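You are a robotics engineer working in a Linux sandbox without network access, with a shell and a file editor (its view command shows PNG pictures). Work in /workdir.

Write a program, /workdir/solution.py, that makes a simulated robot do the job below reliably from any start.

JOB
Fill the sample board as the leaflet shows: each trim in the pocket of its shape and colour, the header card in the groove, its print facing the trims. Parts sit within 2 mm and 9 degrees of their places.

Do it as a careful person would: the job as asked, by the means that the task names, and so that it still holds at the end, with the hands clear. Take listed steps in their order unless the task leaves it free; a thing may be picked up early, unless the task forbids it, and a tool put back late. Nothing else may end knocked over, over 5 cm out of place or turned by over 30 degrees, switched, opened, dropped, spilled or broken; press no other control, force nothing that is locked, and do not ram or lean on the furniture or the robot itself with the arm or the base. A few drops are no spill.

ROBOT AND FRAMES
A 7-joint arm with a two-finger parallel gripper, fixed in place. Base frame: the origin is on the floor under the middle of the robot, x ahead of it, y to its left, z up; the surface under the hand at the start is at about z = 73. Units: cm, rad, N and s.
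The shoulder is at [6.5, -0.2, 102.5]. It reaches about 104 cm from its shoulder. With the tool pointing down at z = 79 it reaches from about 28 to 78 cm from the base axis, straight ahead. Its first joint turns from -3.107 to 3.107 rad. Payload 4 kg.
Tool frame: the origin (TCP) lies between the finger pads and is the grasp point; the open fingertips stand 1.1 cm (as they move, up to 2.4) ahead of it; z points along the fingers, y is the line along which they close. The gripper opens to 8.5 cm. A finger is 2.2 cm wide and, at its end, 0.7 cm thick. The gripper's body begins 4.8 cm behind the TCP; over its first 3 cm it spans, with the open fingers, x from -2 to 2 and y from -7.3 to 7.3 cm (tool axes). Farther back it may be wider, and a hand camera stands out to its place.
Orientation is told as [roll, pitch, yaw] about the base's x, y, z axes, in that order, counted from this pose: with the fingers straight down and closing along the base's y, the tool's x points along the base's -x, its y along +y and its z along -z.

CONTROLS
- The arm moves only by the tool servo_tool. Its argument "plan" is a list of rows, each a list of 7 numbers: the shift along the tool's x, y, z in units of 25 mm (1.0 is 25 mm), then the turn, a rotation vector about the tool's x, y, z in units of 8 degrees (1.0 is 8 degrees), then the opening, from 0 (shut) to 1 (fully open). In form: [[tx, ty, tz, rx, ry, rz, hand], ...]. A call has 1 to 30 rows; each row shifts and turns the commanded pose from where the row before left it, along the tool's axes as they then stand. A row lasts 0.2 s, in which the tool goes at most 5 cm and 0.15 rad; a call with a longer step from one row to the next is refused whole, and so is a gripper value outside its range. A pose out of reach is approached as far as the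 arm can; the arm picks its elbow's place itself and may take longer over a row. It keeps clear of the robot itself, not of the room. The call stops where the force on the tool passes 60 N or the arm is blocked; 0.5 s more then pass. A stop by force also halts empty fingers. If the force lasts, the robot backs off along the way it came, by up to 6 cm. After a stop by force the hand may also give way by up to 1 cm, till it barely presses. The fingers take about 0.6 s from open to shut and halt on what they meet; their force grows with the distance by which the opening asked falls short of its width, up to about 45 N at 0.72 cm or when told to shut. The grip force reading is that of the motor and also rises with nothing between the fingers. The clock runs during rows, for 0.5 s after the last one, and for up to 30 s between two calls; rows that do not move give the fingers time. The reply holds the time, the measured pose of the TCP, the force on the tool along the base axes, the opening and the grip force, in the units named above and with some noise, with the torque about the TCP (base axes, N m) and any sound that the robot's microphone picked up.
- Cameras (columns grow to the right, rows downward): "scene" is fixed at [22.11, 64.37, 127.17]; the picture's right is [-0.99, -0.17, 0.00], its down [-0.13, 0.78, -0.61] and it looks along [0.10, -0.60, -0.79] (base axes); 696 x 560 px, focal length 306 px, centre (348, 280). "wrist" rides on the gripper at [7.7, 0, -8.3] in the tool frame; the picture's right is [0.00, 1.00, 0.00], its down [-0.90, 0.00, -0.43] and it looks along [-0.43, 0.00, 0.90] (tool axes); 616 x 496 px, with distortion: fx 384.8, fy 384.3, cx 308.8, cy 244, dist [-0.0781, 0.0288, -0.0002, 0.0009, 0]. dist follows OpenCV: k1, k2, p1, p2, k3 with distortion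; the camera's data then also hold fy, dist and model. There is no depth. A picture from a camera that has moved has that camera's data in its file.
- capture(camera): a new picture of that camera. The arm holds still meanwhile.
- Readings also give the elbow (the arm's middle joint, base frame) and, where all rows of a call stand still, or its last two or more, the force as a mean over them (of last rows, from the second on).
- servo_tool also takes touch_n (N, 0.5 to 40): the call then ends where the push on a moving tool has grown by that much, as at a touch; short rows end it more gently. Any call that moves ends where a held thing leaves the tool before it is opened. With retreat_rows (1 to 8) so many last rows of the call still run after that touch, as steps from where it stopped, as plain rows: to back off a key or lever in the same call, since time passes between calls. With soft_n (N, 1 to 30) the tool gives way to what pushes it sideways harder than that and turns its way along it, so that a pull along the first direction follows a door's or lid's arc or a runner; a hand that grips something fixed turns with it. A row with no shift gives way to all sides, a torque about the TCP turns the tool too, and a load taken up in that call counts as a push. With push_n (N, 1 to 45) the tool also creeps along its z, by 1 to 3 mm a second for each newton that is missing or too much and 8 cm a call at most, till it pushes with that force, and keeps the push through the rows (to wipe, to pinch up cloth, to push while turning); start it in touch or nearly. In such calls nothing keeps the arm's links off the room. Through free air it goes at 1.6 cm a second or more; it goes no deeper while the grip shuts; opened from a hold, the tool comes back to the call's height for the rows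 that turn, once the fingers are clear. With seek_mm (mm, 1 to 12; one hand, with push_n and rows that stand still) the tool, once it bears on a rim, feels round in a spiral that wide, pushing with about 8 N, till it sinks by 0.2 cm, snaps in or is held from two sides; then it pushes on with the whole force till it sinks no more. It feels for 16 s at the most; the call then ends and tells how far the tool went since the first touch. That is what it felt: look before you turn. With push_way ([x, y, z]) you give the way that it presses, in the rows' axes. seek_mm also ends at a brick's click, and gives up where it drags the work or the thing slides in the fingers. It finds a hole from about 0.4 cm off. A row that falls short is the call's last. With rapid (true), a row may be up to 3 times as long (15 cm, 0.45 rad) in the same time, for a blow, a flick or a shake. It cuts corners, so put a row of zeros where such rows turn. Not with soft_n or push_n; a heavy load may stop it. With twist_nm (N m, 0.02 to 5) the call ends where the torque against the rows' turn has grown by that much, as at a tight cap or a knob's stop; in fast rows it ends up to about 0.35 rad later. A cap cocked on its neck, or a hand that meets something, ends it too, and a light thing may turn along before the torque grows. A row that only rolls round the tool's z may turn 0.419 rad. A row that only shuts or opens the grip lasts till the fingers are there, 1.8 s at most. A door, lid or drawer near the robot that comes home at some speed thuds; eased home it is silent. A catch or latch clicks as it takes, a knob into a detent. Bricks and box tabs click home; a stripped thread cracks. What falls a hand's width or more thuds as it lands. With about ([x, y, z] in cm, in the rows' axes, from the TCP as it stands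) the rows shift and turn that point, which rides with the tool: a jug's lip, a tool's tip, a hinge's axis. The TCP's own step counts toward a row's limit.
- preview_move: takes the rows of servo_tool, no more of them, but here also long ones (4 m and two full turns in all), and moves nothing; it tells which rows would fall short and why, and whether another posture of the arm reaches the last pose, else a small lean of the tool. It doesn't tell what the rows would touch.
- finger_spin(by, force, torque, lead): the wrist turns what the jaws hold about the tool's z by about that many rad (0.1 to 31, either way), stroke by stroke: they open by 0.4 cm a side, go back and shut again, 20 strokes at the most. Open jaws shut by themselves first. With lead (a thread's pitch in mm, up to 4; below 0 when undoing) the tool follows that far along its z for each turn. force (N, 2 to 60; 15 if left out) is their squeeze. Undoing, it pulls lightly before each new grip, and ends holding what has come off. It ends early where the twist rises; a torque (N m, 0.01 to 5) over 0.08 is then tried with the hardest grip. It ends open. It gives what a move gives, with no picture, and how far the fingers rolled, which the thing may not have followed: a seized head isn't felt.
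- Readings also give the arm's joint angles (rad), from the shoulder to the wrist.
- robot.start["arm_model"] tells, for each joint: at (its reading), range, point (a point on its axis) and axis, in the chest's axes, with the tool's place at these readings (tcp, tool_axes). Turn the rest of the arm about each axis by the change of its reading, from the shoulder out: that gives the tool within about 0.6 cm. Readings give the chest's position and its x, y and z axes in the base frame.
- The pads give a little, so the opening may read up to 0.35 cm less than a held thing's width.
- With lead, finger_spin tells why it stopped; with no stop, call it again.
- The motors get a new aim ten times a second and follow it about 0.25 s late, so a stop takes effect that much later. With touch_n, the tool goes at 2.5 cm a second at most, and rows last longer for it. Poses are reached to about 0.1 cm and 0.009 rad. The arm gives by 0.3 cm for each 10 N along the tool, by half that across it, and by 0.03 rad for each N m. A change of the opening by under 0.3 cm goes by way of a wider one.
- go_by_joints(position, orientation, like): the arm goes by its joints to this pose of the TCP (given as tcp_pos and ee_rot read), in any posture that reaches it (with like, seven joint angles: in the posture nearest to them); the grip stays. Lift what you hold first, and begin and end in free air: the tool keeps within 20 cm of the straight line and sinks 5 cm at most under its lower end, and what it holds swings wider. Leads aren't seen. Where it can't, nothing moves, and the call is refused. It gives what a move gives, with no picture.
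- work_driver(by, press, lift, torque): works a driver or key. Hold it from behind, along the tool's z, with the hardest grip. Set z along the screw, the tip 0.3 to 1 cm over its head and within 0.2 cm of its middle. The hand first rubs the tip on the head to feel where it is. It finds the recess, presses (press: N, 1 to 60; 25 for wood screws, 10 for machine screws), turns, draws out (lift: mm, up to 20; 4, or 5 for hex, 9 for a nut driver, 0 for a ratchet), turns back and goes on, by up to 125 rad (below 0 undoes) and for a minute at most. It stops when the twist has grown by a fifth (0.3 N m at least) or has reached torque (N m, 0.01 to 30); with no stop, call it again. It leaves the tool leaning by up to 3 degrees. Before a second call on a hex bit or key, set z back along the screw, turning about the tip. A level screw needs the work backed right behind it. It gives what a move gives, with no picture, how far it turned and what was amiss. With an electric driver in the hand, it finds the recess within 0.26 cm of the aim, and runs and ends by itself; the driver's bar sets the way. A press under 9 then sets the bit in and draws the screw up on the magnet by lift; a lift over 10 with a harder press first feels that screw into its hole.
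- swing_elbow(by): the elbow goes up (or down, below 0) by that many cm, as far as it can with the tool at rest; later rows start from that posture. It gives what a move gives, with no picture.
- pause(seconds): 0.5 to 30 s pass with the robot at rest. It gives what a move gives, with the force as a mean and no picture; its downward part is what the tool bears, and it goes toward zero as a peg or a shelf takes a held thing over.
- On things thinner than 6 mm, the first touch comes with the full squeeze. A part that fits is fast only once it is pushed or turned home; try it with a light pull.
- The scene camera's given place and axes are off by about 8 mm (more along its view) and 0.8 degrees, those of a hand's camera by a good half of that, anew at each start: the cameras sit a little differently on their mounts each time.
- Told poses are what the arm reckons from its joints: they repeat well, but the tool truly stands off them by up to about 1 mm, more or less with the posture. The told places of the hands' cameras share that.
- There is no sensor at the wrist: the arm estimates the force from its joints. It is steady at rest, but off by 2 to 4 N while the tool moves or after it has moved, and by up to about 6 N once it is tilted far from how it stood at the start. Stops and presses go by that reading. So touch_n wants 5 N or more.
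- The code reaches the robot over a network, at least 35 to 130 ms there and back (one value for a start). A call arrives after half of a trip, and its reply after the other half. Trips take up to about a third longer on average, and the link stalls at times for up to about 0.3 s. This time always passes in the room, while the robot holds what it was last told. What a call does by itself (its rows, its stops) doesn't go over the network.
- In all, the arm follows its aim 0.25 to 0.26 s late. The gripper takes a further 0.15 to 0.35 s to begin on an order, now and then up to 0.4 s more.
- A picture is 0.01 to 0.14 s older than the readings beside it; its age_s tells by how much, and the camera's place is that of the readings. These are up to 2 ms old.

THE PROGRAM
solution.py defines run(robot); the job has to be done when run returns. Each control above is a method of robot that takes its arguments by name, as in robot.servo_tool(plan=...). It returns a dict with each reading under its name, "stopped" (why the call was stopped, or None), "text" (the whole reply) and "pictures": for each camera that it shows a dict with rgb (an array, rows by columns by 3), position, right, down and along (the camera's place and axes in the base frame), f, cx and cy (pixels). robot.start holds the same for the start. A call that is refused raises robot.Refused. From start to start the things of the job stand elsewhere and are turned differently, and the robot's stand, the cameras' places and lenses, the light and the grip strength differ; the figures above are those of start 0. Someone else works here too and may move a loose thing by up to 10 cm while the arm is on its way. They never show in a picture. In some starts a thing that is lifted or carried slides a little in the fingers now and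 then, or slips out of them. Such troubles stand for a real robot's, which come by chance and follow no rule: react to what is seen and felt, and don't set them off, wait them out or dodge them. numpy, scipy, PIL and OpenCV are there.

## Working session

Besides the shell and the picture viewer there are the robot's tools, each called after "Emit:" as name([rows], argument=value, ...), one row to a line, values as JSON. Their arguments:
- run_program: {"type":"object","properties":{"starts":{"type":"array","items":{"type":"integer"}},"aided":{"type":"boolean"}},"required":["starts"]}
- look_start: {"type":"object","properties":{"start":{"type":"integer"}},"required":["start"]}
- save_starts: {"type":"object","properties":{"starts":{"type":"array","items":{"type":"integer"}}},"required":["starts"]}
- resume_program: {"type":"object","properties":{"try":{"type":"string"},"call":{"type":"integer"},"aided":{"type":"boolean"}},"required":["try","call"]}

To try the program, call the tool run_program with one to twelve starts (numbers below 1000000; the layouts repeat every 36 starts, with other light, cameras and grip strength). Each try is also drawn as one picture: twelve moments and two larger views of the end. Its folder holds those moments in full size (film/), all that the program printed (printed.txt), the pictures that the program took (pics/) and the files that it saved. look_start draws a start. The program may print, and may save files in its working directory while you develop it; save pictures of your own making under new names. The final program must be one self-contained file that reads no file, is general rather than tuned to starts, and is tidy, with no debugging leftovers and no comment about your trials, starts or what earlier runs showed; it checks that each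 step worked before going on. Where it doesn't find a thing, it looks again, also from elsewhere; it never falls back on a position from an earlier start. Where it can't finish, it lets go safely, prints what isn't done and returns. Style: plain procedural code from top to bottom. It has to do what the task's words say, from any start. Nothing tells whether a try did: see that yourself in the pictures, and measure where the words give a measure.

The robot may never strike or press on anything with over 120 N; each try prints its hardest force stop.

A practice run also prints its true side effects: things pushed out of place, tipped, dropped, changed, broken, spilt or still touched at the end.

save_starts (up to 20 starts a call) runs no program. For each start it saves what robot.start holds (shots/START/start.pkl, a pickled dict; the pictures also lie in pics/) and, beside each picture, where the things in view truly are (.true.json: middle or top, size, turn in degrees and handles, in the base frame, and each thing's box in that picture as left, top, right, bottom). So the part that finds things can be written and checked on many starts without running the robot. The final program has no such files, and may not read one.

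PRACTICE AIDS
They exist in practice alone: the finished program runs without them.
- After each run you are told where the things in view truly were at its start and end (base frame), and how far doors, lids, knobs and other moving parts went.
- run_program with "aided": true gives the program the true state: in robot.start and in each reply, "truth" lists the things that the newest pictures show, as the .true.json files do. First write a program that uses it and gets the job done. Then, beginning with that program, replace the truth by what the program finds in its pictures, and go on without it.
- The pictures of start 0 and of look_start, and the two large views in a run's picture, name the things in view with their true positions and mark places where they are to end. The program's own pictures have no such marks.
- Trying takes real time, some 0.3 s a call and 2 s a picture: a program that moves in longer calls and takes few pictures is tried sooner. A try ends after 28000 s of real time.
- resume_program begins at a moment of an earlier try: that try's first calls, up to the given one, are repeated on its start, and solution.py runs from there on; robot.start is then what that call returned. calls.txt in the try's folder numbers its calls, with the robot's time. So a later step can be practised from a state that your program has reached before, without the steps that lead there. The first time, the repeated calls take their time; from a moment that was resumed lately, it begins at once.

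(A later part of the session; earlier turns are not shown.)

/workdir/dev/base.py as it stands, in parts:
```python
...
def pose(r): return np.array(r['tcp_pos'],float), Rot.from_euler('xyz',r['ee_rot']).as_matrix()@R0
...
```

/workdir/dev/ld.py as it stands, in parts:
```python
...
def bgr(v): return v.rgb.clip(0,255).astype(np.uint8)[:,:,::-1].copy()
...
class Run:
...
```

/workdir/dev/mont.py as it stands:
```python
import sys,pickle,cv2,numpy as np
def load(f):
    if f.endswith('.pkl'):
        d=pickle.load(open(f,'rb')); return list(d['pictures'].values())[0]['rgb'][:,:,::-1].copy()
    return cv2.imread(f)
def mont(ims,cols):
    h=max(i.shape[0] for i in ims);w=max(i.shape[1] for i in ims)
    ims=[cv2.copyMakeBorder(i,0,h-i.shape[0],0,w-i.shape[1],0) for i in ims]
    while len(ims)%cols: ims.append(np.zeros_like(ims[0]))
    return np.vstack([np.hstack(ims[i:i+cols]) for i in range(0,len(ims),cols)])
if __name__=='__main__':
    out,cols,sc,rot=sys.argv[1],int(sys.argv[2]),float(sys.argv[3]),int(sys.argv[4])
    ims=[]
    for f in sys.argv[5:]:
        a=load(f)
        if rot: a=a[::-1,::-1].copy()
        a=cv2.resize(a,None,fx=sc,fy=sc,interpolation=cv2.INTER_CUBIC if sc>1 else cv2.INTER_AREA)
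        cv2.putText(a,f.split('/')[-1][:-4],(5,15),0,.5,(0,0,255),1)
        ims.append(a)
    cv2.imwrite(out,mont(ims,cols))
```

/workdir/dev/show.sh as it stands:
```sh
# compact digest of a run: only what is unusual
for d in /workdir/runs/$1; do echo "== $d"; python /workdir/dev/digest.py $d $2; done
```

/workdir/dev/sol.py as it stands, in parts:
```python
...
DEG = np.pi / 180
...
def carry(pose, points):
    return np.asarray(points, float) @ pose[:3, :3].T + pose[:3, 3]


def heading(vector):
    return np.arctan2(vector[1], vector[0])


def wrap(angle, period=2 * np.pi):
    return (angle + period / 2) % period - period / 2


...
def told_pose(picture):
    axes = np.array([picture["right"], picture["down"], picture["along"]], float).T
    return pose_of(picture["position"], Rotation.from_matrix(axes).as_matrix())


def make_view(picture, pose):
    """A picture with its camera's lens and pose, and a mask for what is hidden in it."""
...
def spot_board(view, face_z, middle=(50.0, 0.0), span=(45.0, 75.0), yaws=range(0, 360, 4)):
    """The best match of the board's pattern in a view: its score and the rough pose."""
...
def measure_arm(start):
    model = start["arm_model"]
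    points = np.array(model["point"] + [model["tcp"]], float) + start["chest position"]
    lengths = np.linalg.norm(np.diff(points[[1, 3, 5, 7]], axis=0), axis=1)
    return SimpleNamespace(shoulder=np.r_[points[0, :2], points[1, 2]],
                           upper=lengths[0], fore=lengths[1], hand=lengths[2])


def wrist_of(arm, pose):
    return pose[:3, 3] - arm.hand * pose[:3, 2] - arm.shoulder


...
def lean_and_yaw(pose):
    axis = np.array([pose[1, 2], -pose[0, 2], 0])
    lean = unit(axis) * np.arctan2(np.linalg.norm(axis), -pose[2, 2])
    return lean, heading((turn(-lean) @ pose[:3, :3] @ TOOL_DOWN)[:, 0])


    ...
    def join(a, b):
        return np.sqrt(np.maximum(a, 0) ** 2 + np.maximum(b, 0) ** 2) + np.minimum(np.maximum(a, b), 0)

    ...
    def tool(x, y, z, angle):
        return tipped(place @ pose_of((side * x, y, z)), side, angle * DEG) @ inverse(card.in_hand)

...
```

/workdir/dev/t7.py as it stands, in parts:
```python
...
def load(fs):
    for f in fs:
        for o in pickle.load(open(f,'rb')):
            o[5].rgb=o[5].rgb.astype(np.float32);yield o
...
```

Emit:
run_program(starts=[3,10,13,14,17,22], aided=true)

```text
start 3: the program ran to its end; ended at 645 s after 344 calls; force stops 0; side effects: none; picture: runs/011_start3/film.png
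truly, at the start (base frame, cm): red buckle middle [32.0, -11.8, 73.6], turned -78.0 degrees; yellow buckle middle [30.0, 4.7, 73.6], turned 7.0 degrees; green buckle middle [37.5, 29.3, 73.6], turned -100.0 degrees; blue buckle middle [47.6, -30.2, 74.0], turned 152.0 degrees; red bell end middle [65.7, -28.8, 74.0], turned 54.0 degrees; yellow bell end middle [44.4, 18.4, 74.4], turned -23.0 degrees; green bell end middle [66.2, 22.8, 74.0], turned -177.0 degrees; blue bell end middle [33.5, -31.3, 74.0], turned 51.0 degrees; red twin lock middle [28.1, 13.8, 74.3], turned -2.0 degrees; yellow twin lock middle [65.4, 26.6, 74.3], turned 31.0 degrees; green twin lock middle [52.6, 25.2, 74.3], turned 177.0 degrees; blue twin lock middle [29.4, -26.2, 74.3], turned -179.0 degrees; red drum lock middle [40.9, -22.3, 74.8], turned 76.0 degrees; yellow drum lock middle [31.3, 20.0, 74.4], turned -72.0 degrees; green drum lock middle [29.8, -5.2, 74.4], turned -148.0 degrees; blue drum lock middle [38.1, -27.2, 74.8], turned 64.0 degrees
truly, at the end (base frame, cm): red buckle middle [41.3, 4.1, 75.0], turned -90.0 degrees; yellow buckle middle [41.2, -1.4, 75.0], turned 90.0 degrees; green buckle middle [41.2, -6.8, 75.0], turned -90.0 degrees; blue buckle middle [41.3, -12.1, 75.0], turned 90.0 degrees; red bell end middle [45.1, 4.1, 75.4], turned 129.0 degrees; yellow bell end middle [45.3, -1.3, 75.4], turned -23.0 degrees; green bell end middle [45.3, -6.7, 75.4], turned 74.0 degrees; blue bell end middle [45.2, -12.1, 75.4], turned 50.0 degrees; red twin lock middle [48.7, 4.0, 75.7], turned 90.0 degrees; yellow twin lock middle [48.8, -1.4, 75.7], turned -90.0 degrees; green twin lock middle [48.6, -6.7, 75.7], turned -90.0 degrees; blue twin lock middle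 [48.8, -12.1, 75.7], turned -90.0 degrees; red drum lock middle [52.2, 4.1, 75.8], turned 77.0 degrees; yellow drum lock middle [52.2, -1.3, 75.8], turned -73.0 degrees; green drum lock middle [52.2, -6.7, 75.8], turned -148.0 degrees; blue drum lock middle [52.2, -12.2, 75.8], turned 64.0 degrees
real 385 cpu 24

start 10: the program ran to its end; ended at 613 s after 336 calls; force stops 0; side effects: none; picture: runs/011_start10/film.png
truly, at the start (base frame, cm): red buckle middle [70.9, 17.8, 73.6], turned -141.0 degrees; yellow buckle middle [33.1, 67.0, 73.6], turned 129.0 degrees; green buckle middle [33.8, 16.8, 73.6], turned 161.0 degrees; blue buckle middle [54.9, 9.2, 74.0], turned 8.0 degrees; red bell end middle [80.5, 29.4, 74.0], turned 150.0 degrees; yellow bell end middle [24.8, 39.5, 74.4], turned -127.0 degrees; green bell end middle [19.3, 27.5, 74.0], turned 159.0 degrees; blue bell end middle [29.7, 23.0, 74.0], turned -139.0 degrees; red twin lock middle [15.1, 49.4, 74.3], turned 159.0 degrees; yellow twin lock middle [43.2, 55.1, 74.3], turned 23.0 degrees; green twin lock middle [46.6, 51.9, 74.3], turned -170.0 degrees; blue twin lock middle [45.9, 0.6, 74.3], turned 171.0 degrees; red drum lock middle [39.6, 12.9, 74.4], turned -110.0 degrees; yellow drum lock middle [37.6, 59.3, 74.4], turned -25.0 degrees; green drum lock middle [64.7, 9.8, 73.9], turned 41.0 degrees; blue drum lock middle [61.5, 6.8, 74.4], turned 129.0 degrees
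truly, at the end (base frame, cm): red buckle middle [33.3, 32.1, 75.0], turned -45.0 degrees; yellow buckle middle [37.1, 28.2, 75.0], turned 135.0 degrees; green buckle middle [40.9, 24.5, 75.0], turned 134.0 degrees; blue buckle middle [44.8, 20.6, 75.0], turned -45.0 degrees; red bell end middle [36.1, 34.9, 75.4], turned 150.0 degrees; yellow bell end middle [40.0, 31.1, 75.4], turned -127.0 degrees; green bell end middle [43.7, 27.3, 75.4], turned 159.0 degrees; blue bell end middle [47.7, 23.4, 75.4], turned -139.0 degrees; red twin lock middle [38.6, 37.3, 75.7], turned 135.0 degrees; yellow twin lock middle [42.5, 33.6, 75.7], turned -46.0 degrees; green twin lock middle [46.3, 29.7, 75.7], turned 135.0 degrees; blue twin lock middle [50.1, 25.9, 75.7], turned 135.0 degrees; red drum lock middle [41.1, 39.8, 75.8], turned -110.0 degrees; yellow drum lock middle [44.9, 36.1, 75.8], turned -25.0 degrees; green drum lock middle [48.7, 32.2, 75.8], turned -112.0 degrees; blue drum lock middle [52.5, 28.4, 75.8], turned 174.0 degrees
real 351 cpu 24

start 13: the program ran to its end; ended at 701 s after 376 calls; force stops 0; side effects: none; picture: runs/011_start13/film.png
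truly, at the start (base frame, cm): red buckle middle [80.1, 34.1, 73.6], turned 153.0 degrees; yellow buckle middle [41.8, 77.9, 73.6], turned 50.0 degrees; green buckle middle [30.0, 35.8, 73.6], turned -9.0 degrees; blue buckle middle [69.1, 34.4, 74.0], turned 73.0 degrees; red bell end middle [38.4, 21.6, 74.0], turned -161.0 degrees; yellow bell end middle [13.8, 48.2, 74.0], turned -53.0 degrees; green bell end middle [24.3, 59.2, 74.0], turned -28.0 degrees; blue bell end middle [58.1, 55.8, 74.0], turned -133.0 degrees; red twin lock middle [26.8, 52.7, 74.7], turned -167.0 degrees; yellow twin lock middle [35.9, 53.3, 74.7], turned -83.0 degrees; green twin lock middle [36.8, 68.9, 74.3], turned -179.0 degrees; blue twin lock middle [61.7, 14.3, 74.3], turned 75.0 degrees; red drum lock middle [71.7, 29.5, 74.8], turned -19.0 degrees; yellow drum lock middle [48.3, 19.2, 74.4], turned 144.0 degrees; green drum lock middle [58.5, 19.7, 74.8], turned -32.0 degrees; blue drum lock middle [66.3, 21.1, 74.4], turned 135.0 degrees
truly, at the end (base frame, cm): red buckle middle [36.9, 42.6, 75.0], turned 135.0 degrees; yellow buckle middle [40.6, 38.9, 75.0], turned 135.0 degrees; green buckle middle [44.5, 35.0, 75.0], turned -46.0 degrees; blue buckle middle [48.3, 31.2, 75.0], turned 134.0 degrees; red bell end middle [39.7, 45.5, 75.4], turned -161.0 degrees; yellow bell end middle [43.5, 41.7, 75.4], turned -53.0 degrees; green bell end middle [47.4, 37.9, 75.4], turned -89.0 degrees; blue bell end middle [51.2, 34.0, 75.4], turned -133.0 degrees; red twin lock middle [42.1, 48.0, 75.7], turned 135.0 degrees; yellow twin lock middle [46.0, 44.2, 75.7], turned -46.0 degrees; green twin lock middle [49.8, 40.3, 75.7], turned 135.0 degrees; blue twin lock middle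 [53.6, 36.5, 75.7], turned -46.0 degrees; red drum lock middle [44.7, 50.5, 75.8], turned 41.0 degrees; yellow drum lock middle [48.5, 46.6, 75.8], turned 143.0 degrees; green drum lock middle [52.2, 42.8, 75.8], turned -32.0 degrees; blue drum lock middle [56.1, 39.0, 75.8], turned 59.0 degrees
Not done: the header card is not in its place.
real 377 cpu 26

start 14: the program ran to its end; ended at 602 s after 337 calls; force stops 0; side effects: none; picture: runs/011_start14/film.png
truly, at the start (base frame, cm): red buckle middle [31.4, -44.1, 73.6], turned -60.0 degrees; yellow buckle middle [46.4, -1.2, 74.0], turned 73.0 degrees; green buckle middle [32.1, -10.6, 73.6], turned -95.0 degrees; blue buckle middle [74.5, -42.3, 73.6], turned -139.0 degrees; red bell end middle [53.8, -49.4, 74.0], turned 64.0 degrees; green bell end middle [65.0, 12.9, 74.0], turned -163.0 degrees; blue bell end middle [45.1, -38.9, 74.4], turned -150.0 degrees; red twin lock middle [30.7, 7.6, 74.3], turned -16.0 degrees; yellow twin lock middle [64.0, 4.9, 73.6], turned -84.0 degrees; green twin lock middle [62.8, -7.1, 74.3], turned -147.0 degrees; blue twin lock middle [57.3, -41.6, 74.7], turned 78.0 degrees; red drum lock middle [66.9, -42.5, 74.4], turned -94.0 degrees; yellow drum lock middle [31.9, -16.7, 74.4], turned -169.0 degrees; green drum lock middle [46.9, -44.6, 74.8], turned -11.0 degrees; blue drum lock middle [57.9, -48.5, 74.4], turned 117.0 degrees; header card middle [61.6, -19.8, 76.5], turned -99.0 degrees
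truly, at the end (base frame, cm): red buckle middle [41.3, -10.8, 75.0], turned -90.0 degrees; yellow buckle middle [41.3, -16.3, 75.0], turned 90.0 degrees; green buckle middle [41.2, -21.7, 75.0], turned -90.0 degrees; blue buckle middle [41.3, -27.2, 75.0], turned -90.0 degrees; red bell end middle [45.3, -10.9, 75.4], turned 108.0 degrees; yellow bell end middle [45.3, -16.3, 75.4], turned -161.0 degrees; green bell end middle [45.3, -21.7, 75.4], turned -164.0 degrees; blue bell end middle [45.3, -27.1, 75.4], turned -150.0 degrees; red twin lock middle [48.7, -10.9, 75.7], turned 91.0 degrees; yellow twin lock middle [48.7, -16.3, 75.7], turned 90.0 degrees; green twin lock middle [48.7, -21.8, 75.7], turned -90.0 degrees; blue twin lock middle [48.7, -27.1, 75.7], turned 90.0 degrees; red drum lock middle [52.2, -11.0, 75.8], turned -95.0 degrees; yellow drum lock middle [52.2, -16.3, 75.8], turned -169.0 degrees; green drum lock middle [52.3, -21.7, 75.8], turned -12.0 degrees; blue drum lock middle [52.2, -27.2, 75.8], turned 161.0 degrees
real 365 cpu 22

start 17: the program ran to its end; ended at 530 s after 298 calls; force stops 0; side effects: none; picture: runs/011_start17/film.png
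truly, at the start (base frame, cm): red buckle middle [70.1, 15.2, 73.6], turned 99.0 degrees; yellow buckle middle [30.5, 60.5, 73.6], turned 62.0 degrees; green buckle middle [33.2, 75.5, 73.6], turned 11.0 degrees; blue buckle middle [31.0, 32.8, 73.6], turned -139.0 degrees; red bell end middle [59.4, 15.1, 74.4], turned 131.0 degrees; yellow bell end middle [35.0, 43.1, 74.0], turned 140.0 degrees; green bell end middle [61.5, 51.8, 74.0], turned -52.0 degrees; blue bell end middle [31.3, 15.8, 74.0], turned 177.0 degrees; red twin lock middle [32.2, 50.7, 74.3], turned -79.0 degrees; yellow twin lock middle [27.8, 66.2, 74.3], turned 156.0 degrees; green twin lock middle [60.9, 60.4, 74.7], turned 158.0 degrees; blue twin lock middle [49.9, 10.7, 74.3], turned 165.0 degrees; red drum lock middle [28.3, 25.6, 74.4], turned 150.0 degrees; yellow drum lock middle [55.5, 56.7, 74.8], turned 92.0 degrees; green drum lock middle [54.3, 19.3, 74.8], turned 44.0 degrees; blue drum lock middle [64.1, 25.5, 74.4], turned -139.0 degrees
truly, at the end (base frame, cm): red buckle middle [41.3, 49.1, 75.0], turned 90.0 degrees; yellow buckle middle [41.3, 43.7, 75.0], turned 90.0 degrees; green buckle middle [41.3, 38.3, 75.0], turned -90.0 degrees; blue buckle middle [41.2, 32.8, 75.0], turned -90.0 degrees; red bell end middle [45.2, 49.1, 75.4], turned 146.0 degrees; yellow bell end middle [45.2, 43.7, 75.4], turned 140.0 degrees; green bell end middle [45.3, 38.3, 75.4], turned -98.0 degrees; blue bell end middle [45.2, 32.8, 75.4], turned 177.0 degrees; red twin lock middle [48.7, 49.1, 75.7], turned -90.0 degrees; yellow twin lock middle [48.8, 43.6, 75.7], turned 90.0 degrees; green twin lock middle [48.8, 38.3, 75.7], turned 90.0 degrees; blue twin lock middle [48.7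, 32.9, 75.7], turned 90.0 degrees; red drum lock middle [52.2, 49.1, 75.8], turned 150.0 degrees; yellow drum lock middle [52.3, 43.7, 75.8], turned 92.0 degrees; green drum lock middle [52.2, 38.3, 75.8], turned 43.0 degrees; blue drum lock middle [52.3, 32.8, 75.8], turned 87.0 degrees
real 316 cpu 21

start 22: the program ran to its end; ended at 627 s after 345 calls; force stops 0; side effects: none; picture: runs/011_start22/film.png
truly, at the start (base frame, cm): red buckle middle [61.2, 24.0, 74.0], turned 116.0 degrees; yellow buckle middle [33.6, 54.0, 74.0], turned 38.0 degrees; green buckle middle [14.8, 46.5, 73.6], turned -50.0 degrees; blue buckle middle [80.1, 31.5, 73.6], turned 118.0 degrees; red bell end middle [33.8, 28.3, 74.0], turned 109.0 degrees; yellow bell end middle [52.8, 53.0, 74.0], turned 150.0 degrees; green bell end middle [27.4, 31.4, 74.0], turned 45.0 degrees; blue bell end middle [63.5, 8.9, 73.7], turned -148.0 degrees; red twin lock middle [22.8, 35.8, 74.3], turned 96.0 degrees; yellow twin lock middle [36.6, 58.8, 74.7], turned -79.0 degrees; green twin lock middle [42.8, 63.1, 74.3], turned -15.0 degrees; blue twin lock middle [51.3, 3.9, 74.3], turned 165.0 degrees; red drum lock middle [43.8, 12.8, 74.4], turned 92.0 degrees; yellow drum lock middle [13.9, 41.2, 74.4], turned -41.0 degrees; green drum lock middle [69.2, 13.6, 74.4], turned -27.0 degrees; blue drum lock middle [71.1, 33.6, 74.4], turned 45.0 degrees
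truly, at the end (base frame, cm): red buckle middle [36.9, 35.6, 75.0], turned 135.0 degrees; yellow buckle middle [40.6, 31.8, 75.0], turned -45.0 degrees; green buckle middle [44.5, 27.9, 75.0], turned -45.0 degrees; blue buckle middle [48.3, 24.2, 75.0], turned -45.0 degrees; red bell end middle [39.7, 38.4, 75.4], turned 109.0 degrees; yellow bell end middle [43.5, 34.6, 75.4], turned 104.0 degrees; green bell end middle [47.3, 30.7, 75.4], turned 45.0 degrees; blue bell end middle [51.2, 27.0, 75.4], turned 24.0 degrees; red twin lock middle [42.2, 40.9, 75.7], turned 135.0 degrees; yellow twin lock middle [46.0, 37.0, 75.7], turned -45.0 degrees; green twin lock middle [49.9, 33.2, 75.7], turned -45.0 degrees; blue twin lock middle [53.6, 29.4, 75.7], turned 135.0 degrees; red drum lock middle [44.6, 43.4, 75.8], turned 93.0 degrees; yellow drum lock middle [48.5, 39.5, 75.8], turned -41.0 degrees; green drum lock middle [52.3, 35.7, 75.8], turned 33.0 degrees; blue drum lock middle [56.1, 31.9, 75.8], turned 45.0 degrees
real 371 cpu 25
```

```bash
cd /workdir/dev && sh show.sh '011_start*'
```

```text
== /workdir/runs/011_start10
c46 p18 PLAN yellow drum lock 86.200 [-24.362 16.308 -1.769] 1.000 (True 1.428 1.800 10.000)
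    c54 p21 held 0.981 0.124 0.915 err [-0.03 -0.01 0.03] tilt 0
c60 p22 PLAN green drum lock 107.100 [28.54 0.602 -0.887] 0.000 (False 7.124 1.800 0.000)
    c68 p24 put down [0.049 -0.012 -0.019] [-0.3, -0.8, 0.4]
    c76 p27 inspect [1.062 0.986 0.989 1.062 0.989 0.996] [0.003 1. -0.] err [-0. 0.04 -0.02] tilt 90
c76 p27 PLAN green drum lock 142.600 [19.51 -1.007 -0.487] -0.000 (False 30.174 1.800 30.000)
    c84 p29 put down [-0.06 -0.089 0.238] [-0.5, 0.1, 0.5]
    c92 p32 inspect [1.034 0.962 0.954 1.034 0.959 0.954] [0.004 1. -0.003] err [-0.01 0.01 0.02] tilt 90
c92 p32 PLAN green drum lock 180.200 [22.425 4.712 -0.443] -0.003 (False 5.844 1.800 -30.000)
    c101 p34 put down [0.025 0.008 0.014] [0.4, 1.0, 2.9]
    c109 p37 inspect [1.073 0.996 0.996 1.08 0.996 0.996] [0. 0. 1.] err [0.05 -0.01 -0.02] tilt 0
c249 p77 PLAN red buckle 438.800 [28.562 10.601 -1.782] 1.000 (True 3.331 4.400 10.000)
    c257 p80 held 0.926 0.123 0.911 err [0. 0.08 0.06] tilt 1
c291 p89 PLAN blue buckle 509.800 [22.28 -2.789 -1.386] 1.000 (True 2.945 2.700 0.000)
    (cut short)
c293 p90 PLAN blue buckle 513.600 [22.233 -2.808 -1.386] 1.000 (True 3.011 2.700 10.000)
    c304 p93 sunk [0.042 -0.019 0.359] [-0.6, 0.8, -1.0]
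    c307 p93 sunk again [0.032 0.001 0.069] [-0.6, 0.8, 3.8]
== /workdir/runs/011_start13
== /workdir/runs/011_start14
c32 p14 PLAN red drum lock 61.400 [23.497 19.625 -1.8] 1.000 (True 1.450 1.800 10.000)
    c40 p17 held 0.907 0.116 0.911 err [-0.17 0.1 -0.03] tilt 0
    c43 p17 sunk [0.045 -0.073 0.137] [-1.4, 2.3, 1.7]
    c46 p17 sunk again [-0.005 0.047 0.107] [-1.4, 1.0, 0.2]
c49 p18 PLAN yellow drum lock 95.900 [-2.268 -15.185 -1.785] 1.000 (True 1.055 1.800 0.000)
    c57 p21 held 0.436 -0.007 0.832 err [-0.01 0.04 -0.03] tilt 0
c63 p22 PLAN green drum lock 116.500 [25.593 -0.163 -1.394] 1.000 (True 1.673 1.800 0.000)
    c71 p25 held 0.447 0.030 0.843 err [-0.12 0.05 -0.] tilt 0
c77 p26 PLAN blue drum lock 138.000 [29.456 10.864 -1.807] 1.000 (True 2.031 1.800 10.000)
    c88 p29 sunk [0.061 -0.025 0.261] [-0.7, 0.9, 2.4]
    c91 p29 sunk again [-0.039 0.015 -0.109] [-0.7, 0.9, 1.1]
c108 p34 PLAN yellow twin lock 192.800 [-23.814 15.35 -1.122] 0.000 (False 7.716 2.600 20.000)
    c116 p36 put down [0.06 0.005 0.237] [0.7, 1.9, 2.7]
    c124 p39 inspect [0.801 0.953 0.953 1.016 0.951 0.953] [0. 1. 0.] err [0.01 0.06 0.08] tilt 90
c124 p39 PLAN yellow twin lock 223.400 [-19.444 9.597 -0.722] 0.000 (False 6.562 2.600 -30.000)
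    c132 p41 put down [-0.045 0.036 -0.095] [0.9, 3.2, 0.2]
    c140 p44 inspect [0.999 0.991 0.991 1.077 0.994 0.991] [0. 0. 1.] err [-0.01 0.11 0.03] tilt 0
c154 p48 PLAN green twin lock 285.200 [-11.928 15.544 -1.82] 1.000 (True 1.043 2.600 0.000)
    c162 p51 held 0.954 0.266 0.837 err [0.01 0.07 0.23] tilt 0
c280 p84 PLAN blue buckle 480.100 [23.278 27.492 -1.824] 1.000 (False 9.909 2.700 45.000)
    c288 p86 put down [0.067 -0.029 0.019] [-0.1, 0.8, 0.8]
    c296 p89 inspect [0.916 0.876 0.882 0.92 0.882 0.887] [0. 0. 1.] err [-0.01 -0.04 0.03] tilt 0
c296 p89 PLAN blue buckle 513.200 [21.006 10.063 -1.424] 1.000 (True 2.557 2.700 0.000)
    c307 p92 sunk [-0.054 0.013 0.225] [1.4, 0.9, 1.6]
    c310 p92 sunk again [0.056 0.013 -0.085] [-0.9, 2.2, 2.4]
== /workdir/runs/011_start17
c229 p70 PLAN green buckle 381.500 [-34.545 -13.962 -1.786] 1.000 (False 4.949 4.400 20.000)
    c237 p72 put down [0.104 0.087 -0.035] [0.3, -0.4, 0.3]
    c245 p75 inspect [0.971 0.922 0.922 1.003 0.898 0.925] [0. 0. 1.] err [0.11 -0.01 0.01] tilt 0
== /workdir/runs/011_start22
c102 p34 PLAN yellow twin lock 176.400 [-24.746 10.289 -1.426] 1.000 (True 1.675 2.600 0.000)
    c110 p37 held 0.936 0.260 0.833 err [0.01 -0.01 0.23] tilt 0
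c186 p58 PLAN blue bell end 306.100 [28.559 -5.771 -1.068] 0.000 (False 7.243 1.500 0.000)
    c194 p60 put down [0.006 0.044 -0.056] [0.7, 0.9, 2.9]
    c202 p63 inspect [1.08 1. 1. 1.08 1. 1.] [-0.001 1. 0.005] err [0.01 -0.07 -0.03] tilt 95
c202 p63 PLAN blue bell end 341.700 [20.282 -6.604 -0.672] 0.005 (False 6.053 1.500 -30.000)
    c210 p65 put down [-0.014 0.061 0.168] [-0.4, -1.6, 4.6]
    c218 p68 inspect [0.712 0.975 0.991 1.039 0.986 0.986] [0. 0. 1.] err [-0.07 0. -0.08] tilt 0
c275 p84 PLAN blue buckle 472.500 [25.325 21.773 -1.823] 1.000 (False 11.477 4.400 25.000)
    c289 p89 inspect [1.076 0.195 0.994 1.076 0.994 0.994] [0. 0. 1.] err [-0.07 0.01 -0.08] tilt 0
c289 p89 PLAN blue buckle 495.500 [26.42 22.795 -1.823] 1.000 (False 5.988 4.400 30.000)
    c297 p91 put down [-0. 0.076 0.014] [1.7, 0.9, 3.0]
    c305 p94 inspect [1.077 0.995 0.997 1.077 0.997 0.997] [-0. -0.002 1.] err [0.01 -0.07 -0.07] tilt 0
== /workdir/runs/011_start3
c33 p14 PLAN red drum lock 63.600 [18.376 -6.288 -1.4] 1.000 (True 1.667 1.800 0.000)
    c41 p17 held 0.378 -0.070 0.851 err [0.04 0.03 -0.14] tilt 0
c89 p30 PLAN red twin lock 153.400 [-17.899 -19.099 -1.788] 1.000 (True 1.695 2.600 10.000)
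    c97 p33 held 0.974 0.286 0.917 err [-0.02 0.04 0.14] tilt 0
    c100 p33 sunk [0.046 0.052 0.245] [-0.2, -0.5, 0.9]
    c103 p33 sunk again [-0.044 -0.038 -0.085] [-0.8, 0.7, 0.7]
c176 p54 PLAN green bell end 305.300 [-26.861 19.076 -1.813] 1.000 (True 1.372 1.500 0.000)
    c183 p56 STOP stopped in row 7: the held thing left the tool; the commande 30.049 0.010 [-0.5, 0.6, 2.2] 0.000 [0.487, 0.888,
    c191 p60 inspect [1.049 0.973 0.978 1.045 0.969 0.969] [0. 1. 0.] err [-0. -0.01 -0.04] tilt 95
c191 p60 PLAN green bell end 333.800 [-26.405 18.977 -1.063] 0.000 (False 7.271 1.500 10.000)
    c199 p62 put down [-0.014 -0.057 0.051] [-1.3, -1.0, 1.7]
    c207 p65 inspect [1.067 0.974 0.983 1.076 0.991 0.987] [0. 1. 0.] err [0.04 0.03 -0.04] tilt 95
c207 p65 PLAN green bell end 368.800 [-19.81 7.568 -0.663] 0.000 (False 7.061 1.500 -30.000)
    c215 p67 put down [-0.031 -0.034 0.145] [-0.8, 1.2, 3.2]
    c223 p70 inspect [0.864 0.989 0.993 1.025 0.991 0.989] [0. 0. 1.] err [0.04 0.02 -0.09] tilt 0
c237 p74 PLAN blue bell end 428.800 [27.294 -13.68 -1.786] 1.000 (True 1.347 1.500 0.000)
    c245 p77 held 0.628 0.754 0.854 err [-0.06 -0.16 0.68] tilt 10
    c248 p77 sunk [0.027 -0.009 0.32] [-0.5, 0.6, 2.4]
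    c251 p77 sunk again [-0.003 -0.049 0.09] [-0.3, 0.6, 1.7]
c282 p86 PLAN green buckle 500.900 [-33.421 -9.737 -1.784] 1.000 (True 3.975 2.700 20.000)
    c293 p89 sunk [-0.02 -0.066 0.243] [-0.2, 0.9, 2.0]
    c296 p89 sunk again [0.05 -0.026 -0.007] [-1.3, 1.0, 1.7]
c299 p90 PLAN blue buckle 531.700 [26.312 0.462 -1.384] 1.000 (True 4.182 2.700 0.000)
    c310 p93 sunk [0.034 0.037 0.145] [0.3, -0.9, 1.4]
    c313 p93 sunk again [0.014 -0.053 0.145] [-0.1, 0.1, 1.6]Traceback (most recent call last):
  File "/workdir/dev/digest.py", line 22, in <module>
    elif k=='card': bad=n[3]<.4
                        ~^^^
IndexError: list index out of range
Traceback (most recent call last):
  File "/workdir/dev/digest.py", line 22, in <module>
    elif k=='card': bad=n[3]<.4
                        ~^^^
IndexError: list index out of range
Traceback (most recent call last):
  File "/workdir/dev/digest.py", line 22, in <module>
    elif k=='card': bad=n[3]<.4
                        ~^^^
IndexError: list index out of range
Traceback (most recent call last):
  File "/workdir/dev/digest.py", line 22, in <module>
    elif k=='card': bad=n[3]<.4
                        ~^^^
IndexError: list index out of range
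Traceback (most recent call last):
  File "/workdir/dev/digest.py", line 22, in <module>
    elif k=='card': bad=n[3]<.4
                        ~^^^
IndexError: list index out of range
Traceback (most recent call last):
  File "/workdir/dev/digest.py", line 22, in <module>
    elif k=='card': bad=n[3]<.4
                        ~^^^
IndexError: list index out of range
```

```bash
cd /workdir/dev && sed -i "s/elif k=='card': bad=n\[3\]<.4/elif k=='card': bad=len(n)<4 or n[3]<.4/" digest.py; for s in 3 10 13 14 17 22; do echo == $s; sed -n '/holder card/,$p' ../runs/011_start$s/dbg.txt | grep -v -e "seat?" -e " board (" | sed 's/  */ /g' | cut -c1-130 | head -34; done; python digest.py ../runs/011_start13 | head -30 | cut -c1-130
```

```text
== 3
c319 p95 holder card 0.709 [0.323 0.085 0.002] err [ 0.29 0.05 -0.04] tilt 0
c319 p95 card grip 0.193
c322 p96 top edge ([ 0.078 -0.282 0.014] 2.075)
c322 p96 end [ 7. -0.028 5.5 ] err [ 0.28 -0.02 -0.04] tilt 0
c324 p96 closed 0.290 [-1.5, 0.1, 1.4]
c327 p96 STOP stopped in row 18: the force on the tool changed by as much 0.816 0.003 [0.2, 0.7, 1.2] 0.290 [0.258, 0.74, 0.515, 1
c328 p97 on rail 0.236 [0.2, 0.7, 1.2]
c328 p97 top edge ([0.079 0.023 0.033] 0.075)
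c328 p97 end [7. 0.015 5.5 ] err [-6.39 -0.26 1.35] tilt 0
c331 p97 laid [-0.106 -0.015 0.41 ] [-1.2 0.401 3. ] -1
c333 p98 slotted [-0.049 -0.017 0.078] [-0.7 -0.1 2.7]
c338 p99 groove card [0.861 0.39 0.521] [-0.032 -0.033 -0.009] [ 0.735 0.053 -0. ]
== 10
c312 p95 holder card 0.784 [ 0.03 0.068 -0.005] 
c312 p95 card grip 0.157
c314 p96 top edge ([-0.07 -0.018 0.005] 0.434)
c314 p96 end [ 7. -0.071 5.5 ] 
c316 p96 closed 0.290 [0.4, 0.7, -3.0]
c319 p96 STOP stopped in row 20: the force on the tool changed by as much 0.762 0.005 [0.5, 1.9, -0.4] 0.290 [0.649, 0.827, -0.119
c320 p97 on rail 0.263 [0.5, 1.9, -0.4]
c320 p97 top edge ([-0.019 -0.011 0.025] 0.046)
c320 p97 end [ 7. -0.005 5.5 ] 
c323 p97 laid [-0.136 -0.008 0.29 ] [ 0.353 2.475 -0.7 ] -1
c325 p98 slotted [-0.016 -0.001 -0.03 ] [-0.354 1.768 -0.6 ]
c330 p99 groove card [0.795 0.579 0.372] [ 0.052 -0.022 -0.012] [ 0.563 -0.029 0. ]
== 13
c258 p79 holder card 0.971 [ 0.009 0.09 -0.004] 
c258 p79 card grip inf
c260 p80 top edge None
c262 p81 groove card [0.31 0.116 0.373] [0.097 0.054 0.399] [-1.108 3.172 0.032]
c264 p82 holder card 0.981 [ 0.058 0.052 -0.004] 
c264 p82 card grip inf
c266 p83 top edge None
c268 p84 groove card [0.287 0.097 0.37 ] [0.091 0.082 0.399] [-1.685 3.164 0.048]
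c270 p85 holder card 0.974 [ 0.031 0.077 -0.006] 
c270 p85 card grip inf
c272 p86 top edge None
c274 p87 groove card [0.328 0.107 0.383] [0.092 0.067 0.4 ] [-1.379 3.166 0.039]
c276 p88 holder card 0.971 [ 0.052 0.109 -0.004] 
c276 p88 card grip inf
c278 p89 top edge None
c280 p90 groove card [0.317 0.129 0.371] [0.087 0.076 0.4 ] [-1.572 3.156 0.045]
c282 p91 holder card 0.978 [ 0.01 0.076 -0.006] 
c282 p91 card grip inf
c284 p92 top edge None
c286 p93 groove card [0.348 0.104 0.361] [0.093 0.084 0.399] [-1.732 3.167 0.049]
c288 p94 holder card 0.974 [ 0.059 0.067 -0.007] 
c288 p94 card grip inf
c290 p95 top edge None
c298 p98 holder card 0.981 [ 0.042 0.086 -0.004] 
c298 p98 card grip inf
c300 p99 top edge None
c302 p100 groove card [0.319 0.141 0.386] [0.081 0.053 0.4 ] [-1.102 3.148 0.031]
c304 p101 holder card 0.971 [ 0.04 0.095 -0.006] 
c304 p101 card grip inf
c306 p102 top edge None
c308 p103 groove card [0.296 0.106 0.374] [0.096 0.078 0.399] [-1.613 3.171 0.046]
c310 p104 holder card 0.965 [ 0.03 0.069 -0.007] 
c310 p104 card grip inf
c312 p105 top edge None
== 14
c315 p94 holder card 0.976 [ 0.081 -0.044 -0.01 ] err [-0.09 0. 0.07] tilt 0
c315 p94 card grip 0.139
c317 p95 top edge ([-0.061 0.074 0.03 ] 0.043)
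c317 p95 end [7. 0.07 5.5 ] err [-0.08 0.06 0.07] tilt 0
c319 p95 closed 0.270 [0.4, -0.4, 1.7]
c322 p95 STOP stopped in row 20: the force on the tool changed by as much 0.641 0.002 [0.8, 0.2, 1.3] 0.270 [0.234, 1.007, 1.121, 
c323 p96 on rail 0.172 [0.8, 0.2, 1.3]
c323 p96 top edge ([-0.03 0.019 0.078] 0.066)
c323 p96 end [7. 0.016 5.5 ] err [-6.54 0.8 1.5 ] tilt 0
c326 p96 laid [-0.13 0.018 0.314] [0.497 1.002 2. ] -1
c328 p97 slotted [-0.052 0.006 -0.018] [-0.405 1.399 0.9 ]
c332 p98 groove card [0.846 0.389 0.376] [-0.038 -0.041 -0.009] [ 0.893 -0.017 -0. ]
== 17
c275 p84 holder card 0.981 [ 0.092 -0.058 -0.006] 
c275 p84 card grip 0.059
c277 p85 top edge ([-0.012 0.013 0.003] 0.165)
c277 p85 end [-7. 0.033 5.5 ] 
c279 p85 closed 0.280 [0.6, -0.3, -0.9]
c282 p85 STOP stopped in row 20: the force on the tool changed by as much 0.731 0.004 [-0.7, -0.7, -0.7] 0.280 [0.475, 1.042, -0.5
c283 p86 on rail 0.189 [-0.7, -0.7, -0.7]
c283 p86 top edge ([0.023 0.059 0.026] 0.201)
c283 p86 end [-7. 0.033 5.5 ] 
c286 p86 laid [0.109 0.018 0.326] [0.7 0.001 0.2 ] 1
c288 p87 slotted [ 0.142 0.008 -0.066] [ 0.101 -0.6 0.6 ]
c292 p88 groove card [0.959 0.465 0.391] [ 0.092 -0.086 -0.015] [ 1.898 0.069 -0. ]
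== 22
c321 p99 holder card 0.957 [ 0.026 0.053 -0.006] err [-0.01 -0.13 -0.04] tilt 0
c321 p99 card grip 0.169
c323 p100 top edge ([-0.04 0.041 0.013] 0.263)
c323 p100 end [7. 0.073 5.5 ] err [-0.04 -0.1 -0.04] tilt 0
c325 p100 closed 0.290 [2.0, 0.4, 1.5]
c328 p100 STOP stopped in row 19: the force on the tool changed by as much 0.780 0.006 [2.6, 0.9, 1.5] 0.290 [0.649, 0.932, -0.152
c329 p101 on rail 0.220 [2.6, 0.9, 1.5]
c329 p101 top edge ([-0.133 0.003 0.033] 0.159)
c329 p101 end [ 7. -0.017 5.5 ] err [-5.94 -3.11 1.37] tilt 0
c332 p101 laid [-0.117 0.009 0.284] [2.05 0.639 0.4 ] -1
c334 p102 slotted [-0.038 -0.056 -0.048] [0.069 1.626 0.1 ]
c339 p103 groove card [0.93 0.468 0.461] [-0.013 -0.049 -0.006] [ 1.045 0.028 -0. ]
c258 p79 holder card 0.971 [0.009 0.09 -0.004] 
    c258 p79 holder card 0.971 [0.009 0.09 -0.004] 
    c258 p79 card grip inf
    c260 p80 top edge None
    c262 p81 groove card [0.31 0.116 0.373] [0.097 0.054 0.399] [-1.108 3.172 0.032]
    c264 p82 holder card 0.981 [0.058 0.052 -0.004] 
    c264 p82 card grip inf
    c266 p83 top edge None
    c268 p84 groove card [0.287 0.097 0.37] [0.091 0.082 0.399] [-1.685 3.164 0.048]
    c270 p85 holder card 0.974 [0.031 0.077 -0.006] 
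    c270 p85 card grip inf
    c272 p86 top edge None
    c274 p87 groove card [0.328 0.107 0.383] [0.092 0.067 0.4] [-1.379 3.166 0.039]
    c276 p88 holder card 0.971 [0.052 0.109 -0.004] 
    c276 p88 card grip inf
    c278 p89 top edge None
    c280 p90 groove card [0.317 0.129 0.371] [0.087 0.076 0.4] [-1.572 3.156 0.045]
    c282 p91 holder card 0.978 [0.01 0.076 -0.006] 
    c282 p91 card grip inf
    c284 p92 top edge None
    c286 p93 groove card [0.348 0.104 0.361] [0.093 0.084 0.399] [-1.732 3.167 0.049]
    c288 p94 holder card 0.974 [0.059 0.067 -0.007] 
    c288 p94 card grip inf
    c290 p95 top edge None
    c298 p98 holder card 0.981 [0.042 0.086 -0.004] 
    c298 p98 card grip inf
    c300 p99 top edge None
    c302 p100 groove card [0.319 0.141 0.386] [0.081 0.053 0.4] [-1.102 3.148 0.031]
    c304 p101 holder card 0.971 [0.04 0.095 -0.006] 
    c304 p101 card grip inf
```

```bash
cd /workdir/dev && cat > t19.py <<'E'
from ld import *
R=Run('011_start13');job,v=R(80);card=job.parts[-1];print(job.arm,card.pose[:3,3],np.linalg.norm(wrist_of(job.arm,v.tool)),job.reply['joint angles'],v.tool[:3,3],job.aim[:3,3],lean_and_yaw(v.tool)[0]/DEG, lean_and_yaw(job.aim)[0]/DEG)
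print(R.L[R.cap[80]-1][2]['text'][:400])
cv2.imwrite('../v/a.png',bgr(v))
for s in range(24):
    st=pickle.load(open(f'/workdir/shots/{s}/start.pkl','rb'));arm=measure_arm(st);sc=st['pictures']['scene']
    score,B=spot_board(make_view(sc,told_pose(sc)),74.8);c=carry(B,(0,15,0));w=c+[0,0,0];w[2]=77.5+2.44+arm.hand
    print(s,round(score,2),B[:2,3],round(heading(B[:,0])/DEG),'span',np.linalg.norm(w-arm.shoulder).round(1),round(arm.upper+arm.fore,1),'skew',round(wrap(heading(w-arm.shoulder)-heading(B[:,1]))/DEG))
E
python t19.py
```

```text
namespace(shoulder=array([  6.01,   0.  , 102.48]), upper=42.08808501226921, fore=31.43899966601991, hand=30.950064620287954) [57.57 50.19 73.74] 73.43575159136358 [0.902, 1.433, -0.689, 0.04, 1.025, 1.73, 1.438] [57.66 49.99 83.22] [57.69 50.02 83.23] [-14.19 -13.35   0.  ] [-14.35 -13.35   0.  ]
time: 439.3
tcp_pos: [57.66, 49.99, 83.22]
ee_rot: [0.002, -0.34, -0.822]
contact_force: [-0.1, -0.5, -2.5]
mean force: [-0.31, -0.38, -2.07]
torque: [-0.18, -0.18, 0.02]
opening: 1.6
finger_force: 0.1
joint angles: [0.902, 1.433, -0.689, 0.04, 1.025, 1.73, 1.438]
elbow: [32.32, 32.2, 108.6]
joints allow a turn about the tool's z of: [4.363, -1.571]
chest position: [0.01, 0.0, 102.48]
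chest axes: 
0 0.81 [51.8 31.4] -44 span 70.8 73.5 skew -9
1 0.73 [53.8 25.4] -44 span 69.1 73.5 skew -14
2 0.77 [43.4 37. ] -44 span 68.1 73.5 skew -1
3 0.77 [47.4 -4.2] -90 span 57.2 73.5 skew -4
4 0.67 [42.6 34.6] -45 span 65.9 73.5 skew -1
5 0.8 [51.  35.4] -45 span 72.7 73.5 skew -5
6 0.81 [42.6 38.6] -45 span 68.7 73.5 skew 1
7 0.65 [45.  24.6] -45 span 61.4 73.5 skew -10
8 0.64 [37.8 33.8] -44 span 62.0 73.5 skew 1
9 0.8 [46.2 26.2] -45 span 63.3 73.5 skew -9
10 0.73 [44.2 31. ] -44 span 64.7 73.5 skew -5
11 0.74 [47.8 -9.4] -90 span 58.2 73.5 skew -9
12 0.76 [52.2 27.4] -90 span 67.6 73.5 skew 24
13 0.84 [47.8 42.2] -45 span 74.9 73.5 skew 0
14 0.71 [ 49.4 -19. ] -91 span 62.1 73.5 skew -17
15 0.72 [42.6 35.8] -90 span 63.4 73.5 skew 35
16 0.77 [38.6 33. ] -45 span 62.0 73.5 skew 0
17 0.77 [45.8 41. ] -90 span 69.0 73.5 skew 37
18 0.76 [ 47.8 -15.4] -91 span 59.5 73.5 skew -14
19 0.76 [35.4 37.8] -44 span 63.4 73.5 skew 5
20 0.68 [ 47.8 -14.2] -90 span 59.1 73.5 skew -14
21 0.63 [51.4 30.2] -44 span 69.7 73.5 skew -10
22 0.78 [46.2 33.4] -45 span 67.7 73.5 skew -4
23 0.84 [43.  30.6] -45 span 63.5 73.5 skew -4
```

View /workdir/v/a.png

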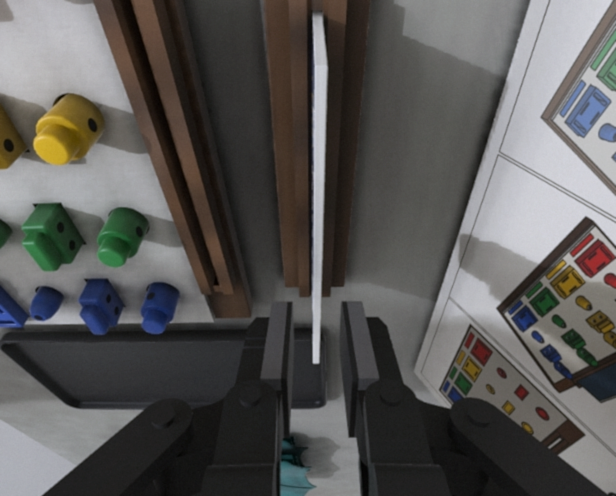

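```bash
cd /workdir/dev && cat > moved.py <<'E'
from ld import *
for d in sorted(glob.glob('/workdir/runs/'+sys.argv[1])):
    R=Run(d.split('/')[-1]);last={};plans=[(int(l.split()[0][1:]),' '.join(l.split()[3:6 if 'buckle' not in l else 5])) for l in R.lines if ' PLAN ' in l]
    for p,i in enumerate([0]+R.cap[1:]):
        for t in R.L[i][2].get('truth') or []:
            n=t['name'];c=np.array(t['centre'])
            if n in last and np.linalg.norm(c-last[n][1])>.25:
                j=last[n][0];own=[m for k,(a,m) in enumerate(plans) if a<i and (k+1==len(plans) or plans[k+1][0]>=j)]
                if n not in own and n!='header card': print(d[-11:],n,'calls',j,i,'p',p,last[n][1],'->',c,'during',own[-3:])
            last[n]=(i,c)
    J=R(15)[0];print(d[-11:],'missing after survey',[q.colour+' '+q.kind for q in J.parts if q.pose is None])
E
python moved.py '011_*'; python moved.py '010_*'; grep -h "spot blue buckle" ../runs/011_start10/dbg.txt | cut -c1-120; grep -h -e calib -e " face " ../runs/011_*/dbg.txt | cut -c1-120
```

```text
011_start10 blue buckle calls 65 72 p 25 [54.9  9.2 74. ] -> [57.1 12.8 74. ] during ['green drum lock']
011_start10 blue buckle calls 78 81 p 29 [57.1 12.8 74. ] -> [57.1 12.9 74.3] during ['green drum lock']
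011_start10 blue buckle calls 81 88 p 30 [57.1 12.9 74.3] -> [57.  12.8 74. ] during ['green drum lock']
011_start10 missing after survey []
011_start13 missing after survey []
011_start14 black trim tray calls 82 99 p 32 [ 49.  -39.8  73.5] -> [49.   1.8 73.5] during ['blue drum lock', 'red twin lock']
011_start14 black trim tray calls 120 170 p 53 [49.   1.8 73.5] -> [ 49.  -39.8  73.5] during ['yellow twin lock', 'green twin lock', 'blue twin lock']
011_start14 black trim tray calls 243 254 p 77 [ 49.  -39.8  73.5] -> [49.   1.8 73.5] during ['red buckle', 'yellow buckle']
011_start14 black trim tray calls 257 282 p 85 [49.   1.8 73.5] -> [ 49.  -39.8  73.5] during ['yellow buckle', 'green buckle', 'blue buckle']
011_start14 missing after survey []
011_start17 missing after survey []
011_start22 missing after survey []
/011_start3 missing after survey []
010_start14 black trim tray calls 92 109 p 34 [ 49.  -39.8  73.5] -> [49.   1.8 73.5] during ['blue drum lock', 'red twin lock']
010_start14 black trim tray calls 160 191 p 56 [49.   1.8 73.5] -> [ 49.  -39.8  73.5] during ['yellow twin lock', 'green twin lock', 'blue twin lock']
010_start14 black trim tray calls 291 302 p 83 [ 49.  -39.8  73.5] -> [49.   1.8 73.5] during ['red buckle', 'yellow buckle']
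010_start14 black trim tray calls 305 330 p 91 [49.   1.8 73.5] -> [ 49.  -39.8  73.5] during ['yellow buckle', 'green buckle', 'blue buckle']
010_start14 missing after survey ['yellow bell end', 'green buckle']
/010_start3 missing after survey ['green buckle']
/010_start7 black trim tray calls 51 62 p 23 [33.4 43.  73.5] -> [62.8 13.6 73.5] during ['yellow drum lock', 'green drum lock']
/010_start7 black trim tray calls 206 217 p 67 [62.8 13.6 73.5] -> [33.4 43.  73.5] during ['red buckle', 'yellow buckle']
/010_start7 black trim tray calls 234 245 p 75 [33.4 43.  73.5] -> [62.8 13.6 73.5] during ['green buckle', 'blue buckle']
/010_start7 missing after survey []
/010_start9 missing after survey ['yellow bell end', 'green buckle']
c32 p14 spot blue buckle 4 -5.086 0.996 [54.898  9.199 73.378] 1.000 True
c76 p27 spot blue buckle 3 -3.397 0.979 [57.058 12.844 73.378] 1.000 False
c12 p6 calib [ 7.372  0.133 -8.17 ] [43.267 30.596 74.8  ] 5 0.032
c16 p6 face -0.022 [-1.5, 1.0, -0.7] 0.032
c12 p6 calib [ 8.076 -0.183 -8.326] [46.805 41.212 74.8  ] 5 0.033
c16 p6 face -0.052 [-1.2, -1.4, -3.1] 0.034
c12 p6 calib [ 7.115  0.542 -7.559] [ 47.215 -18.969  74.8  ] 5 0.034
c16 p6 face 0.028 [-1.0, 0.2, 0.9] 0.034
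c12 p6 calib [ 6.967  0.386 -8.041] [47.257 40.96  74.8  ] 5 0.058
c16 p6 face 0.008 [0.8, -0.4, -1.3] 0.058
c12 p6 calib [ 7.735 -0.221 -7.905] [46.774 34.06  74.8  ] 5 0.042
c16 p6 face -0.082 [0.9, -0.1, 0.5] 0.042
c13 p6 calib [ 7.108  0.474 -8.022] [47.244 -4.004 74.8  ] 5 0.053
c17 p6 face -0.092 [0.8, 2.0, 1.1] 0.053
```

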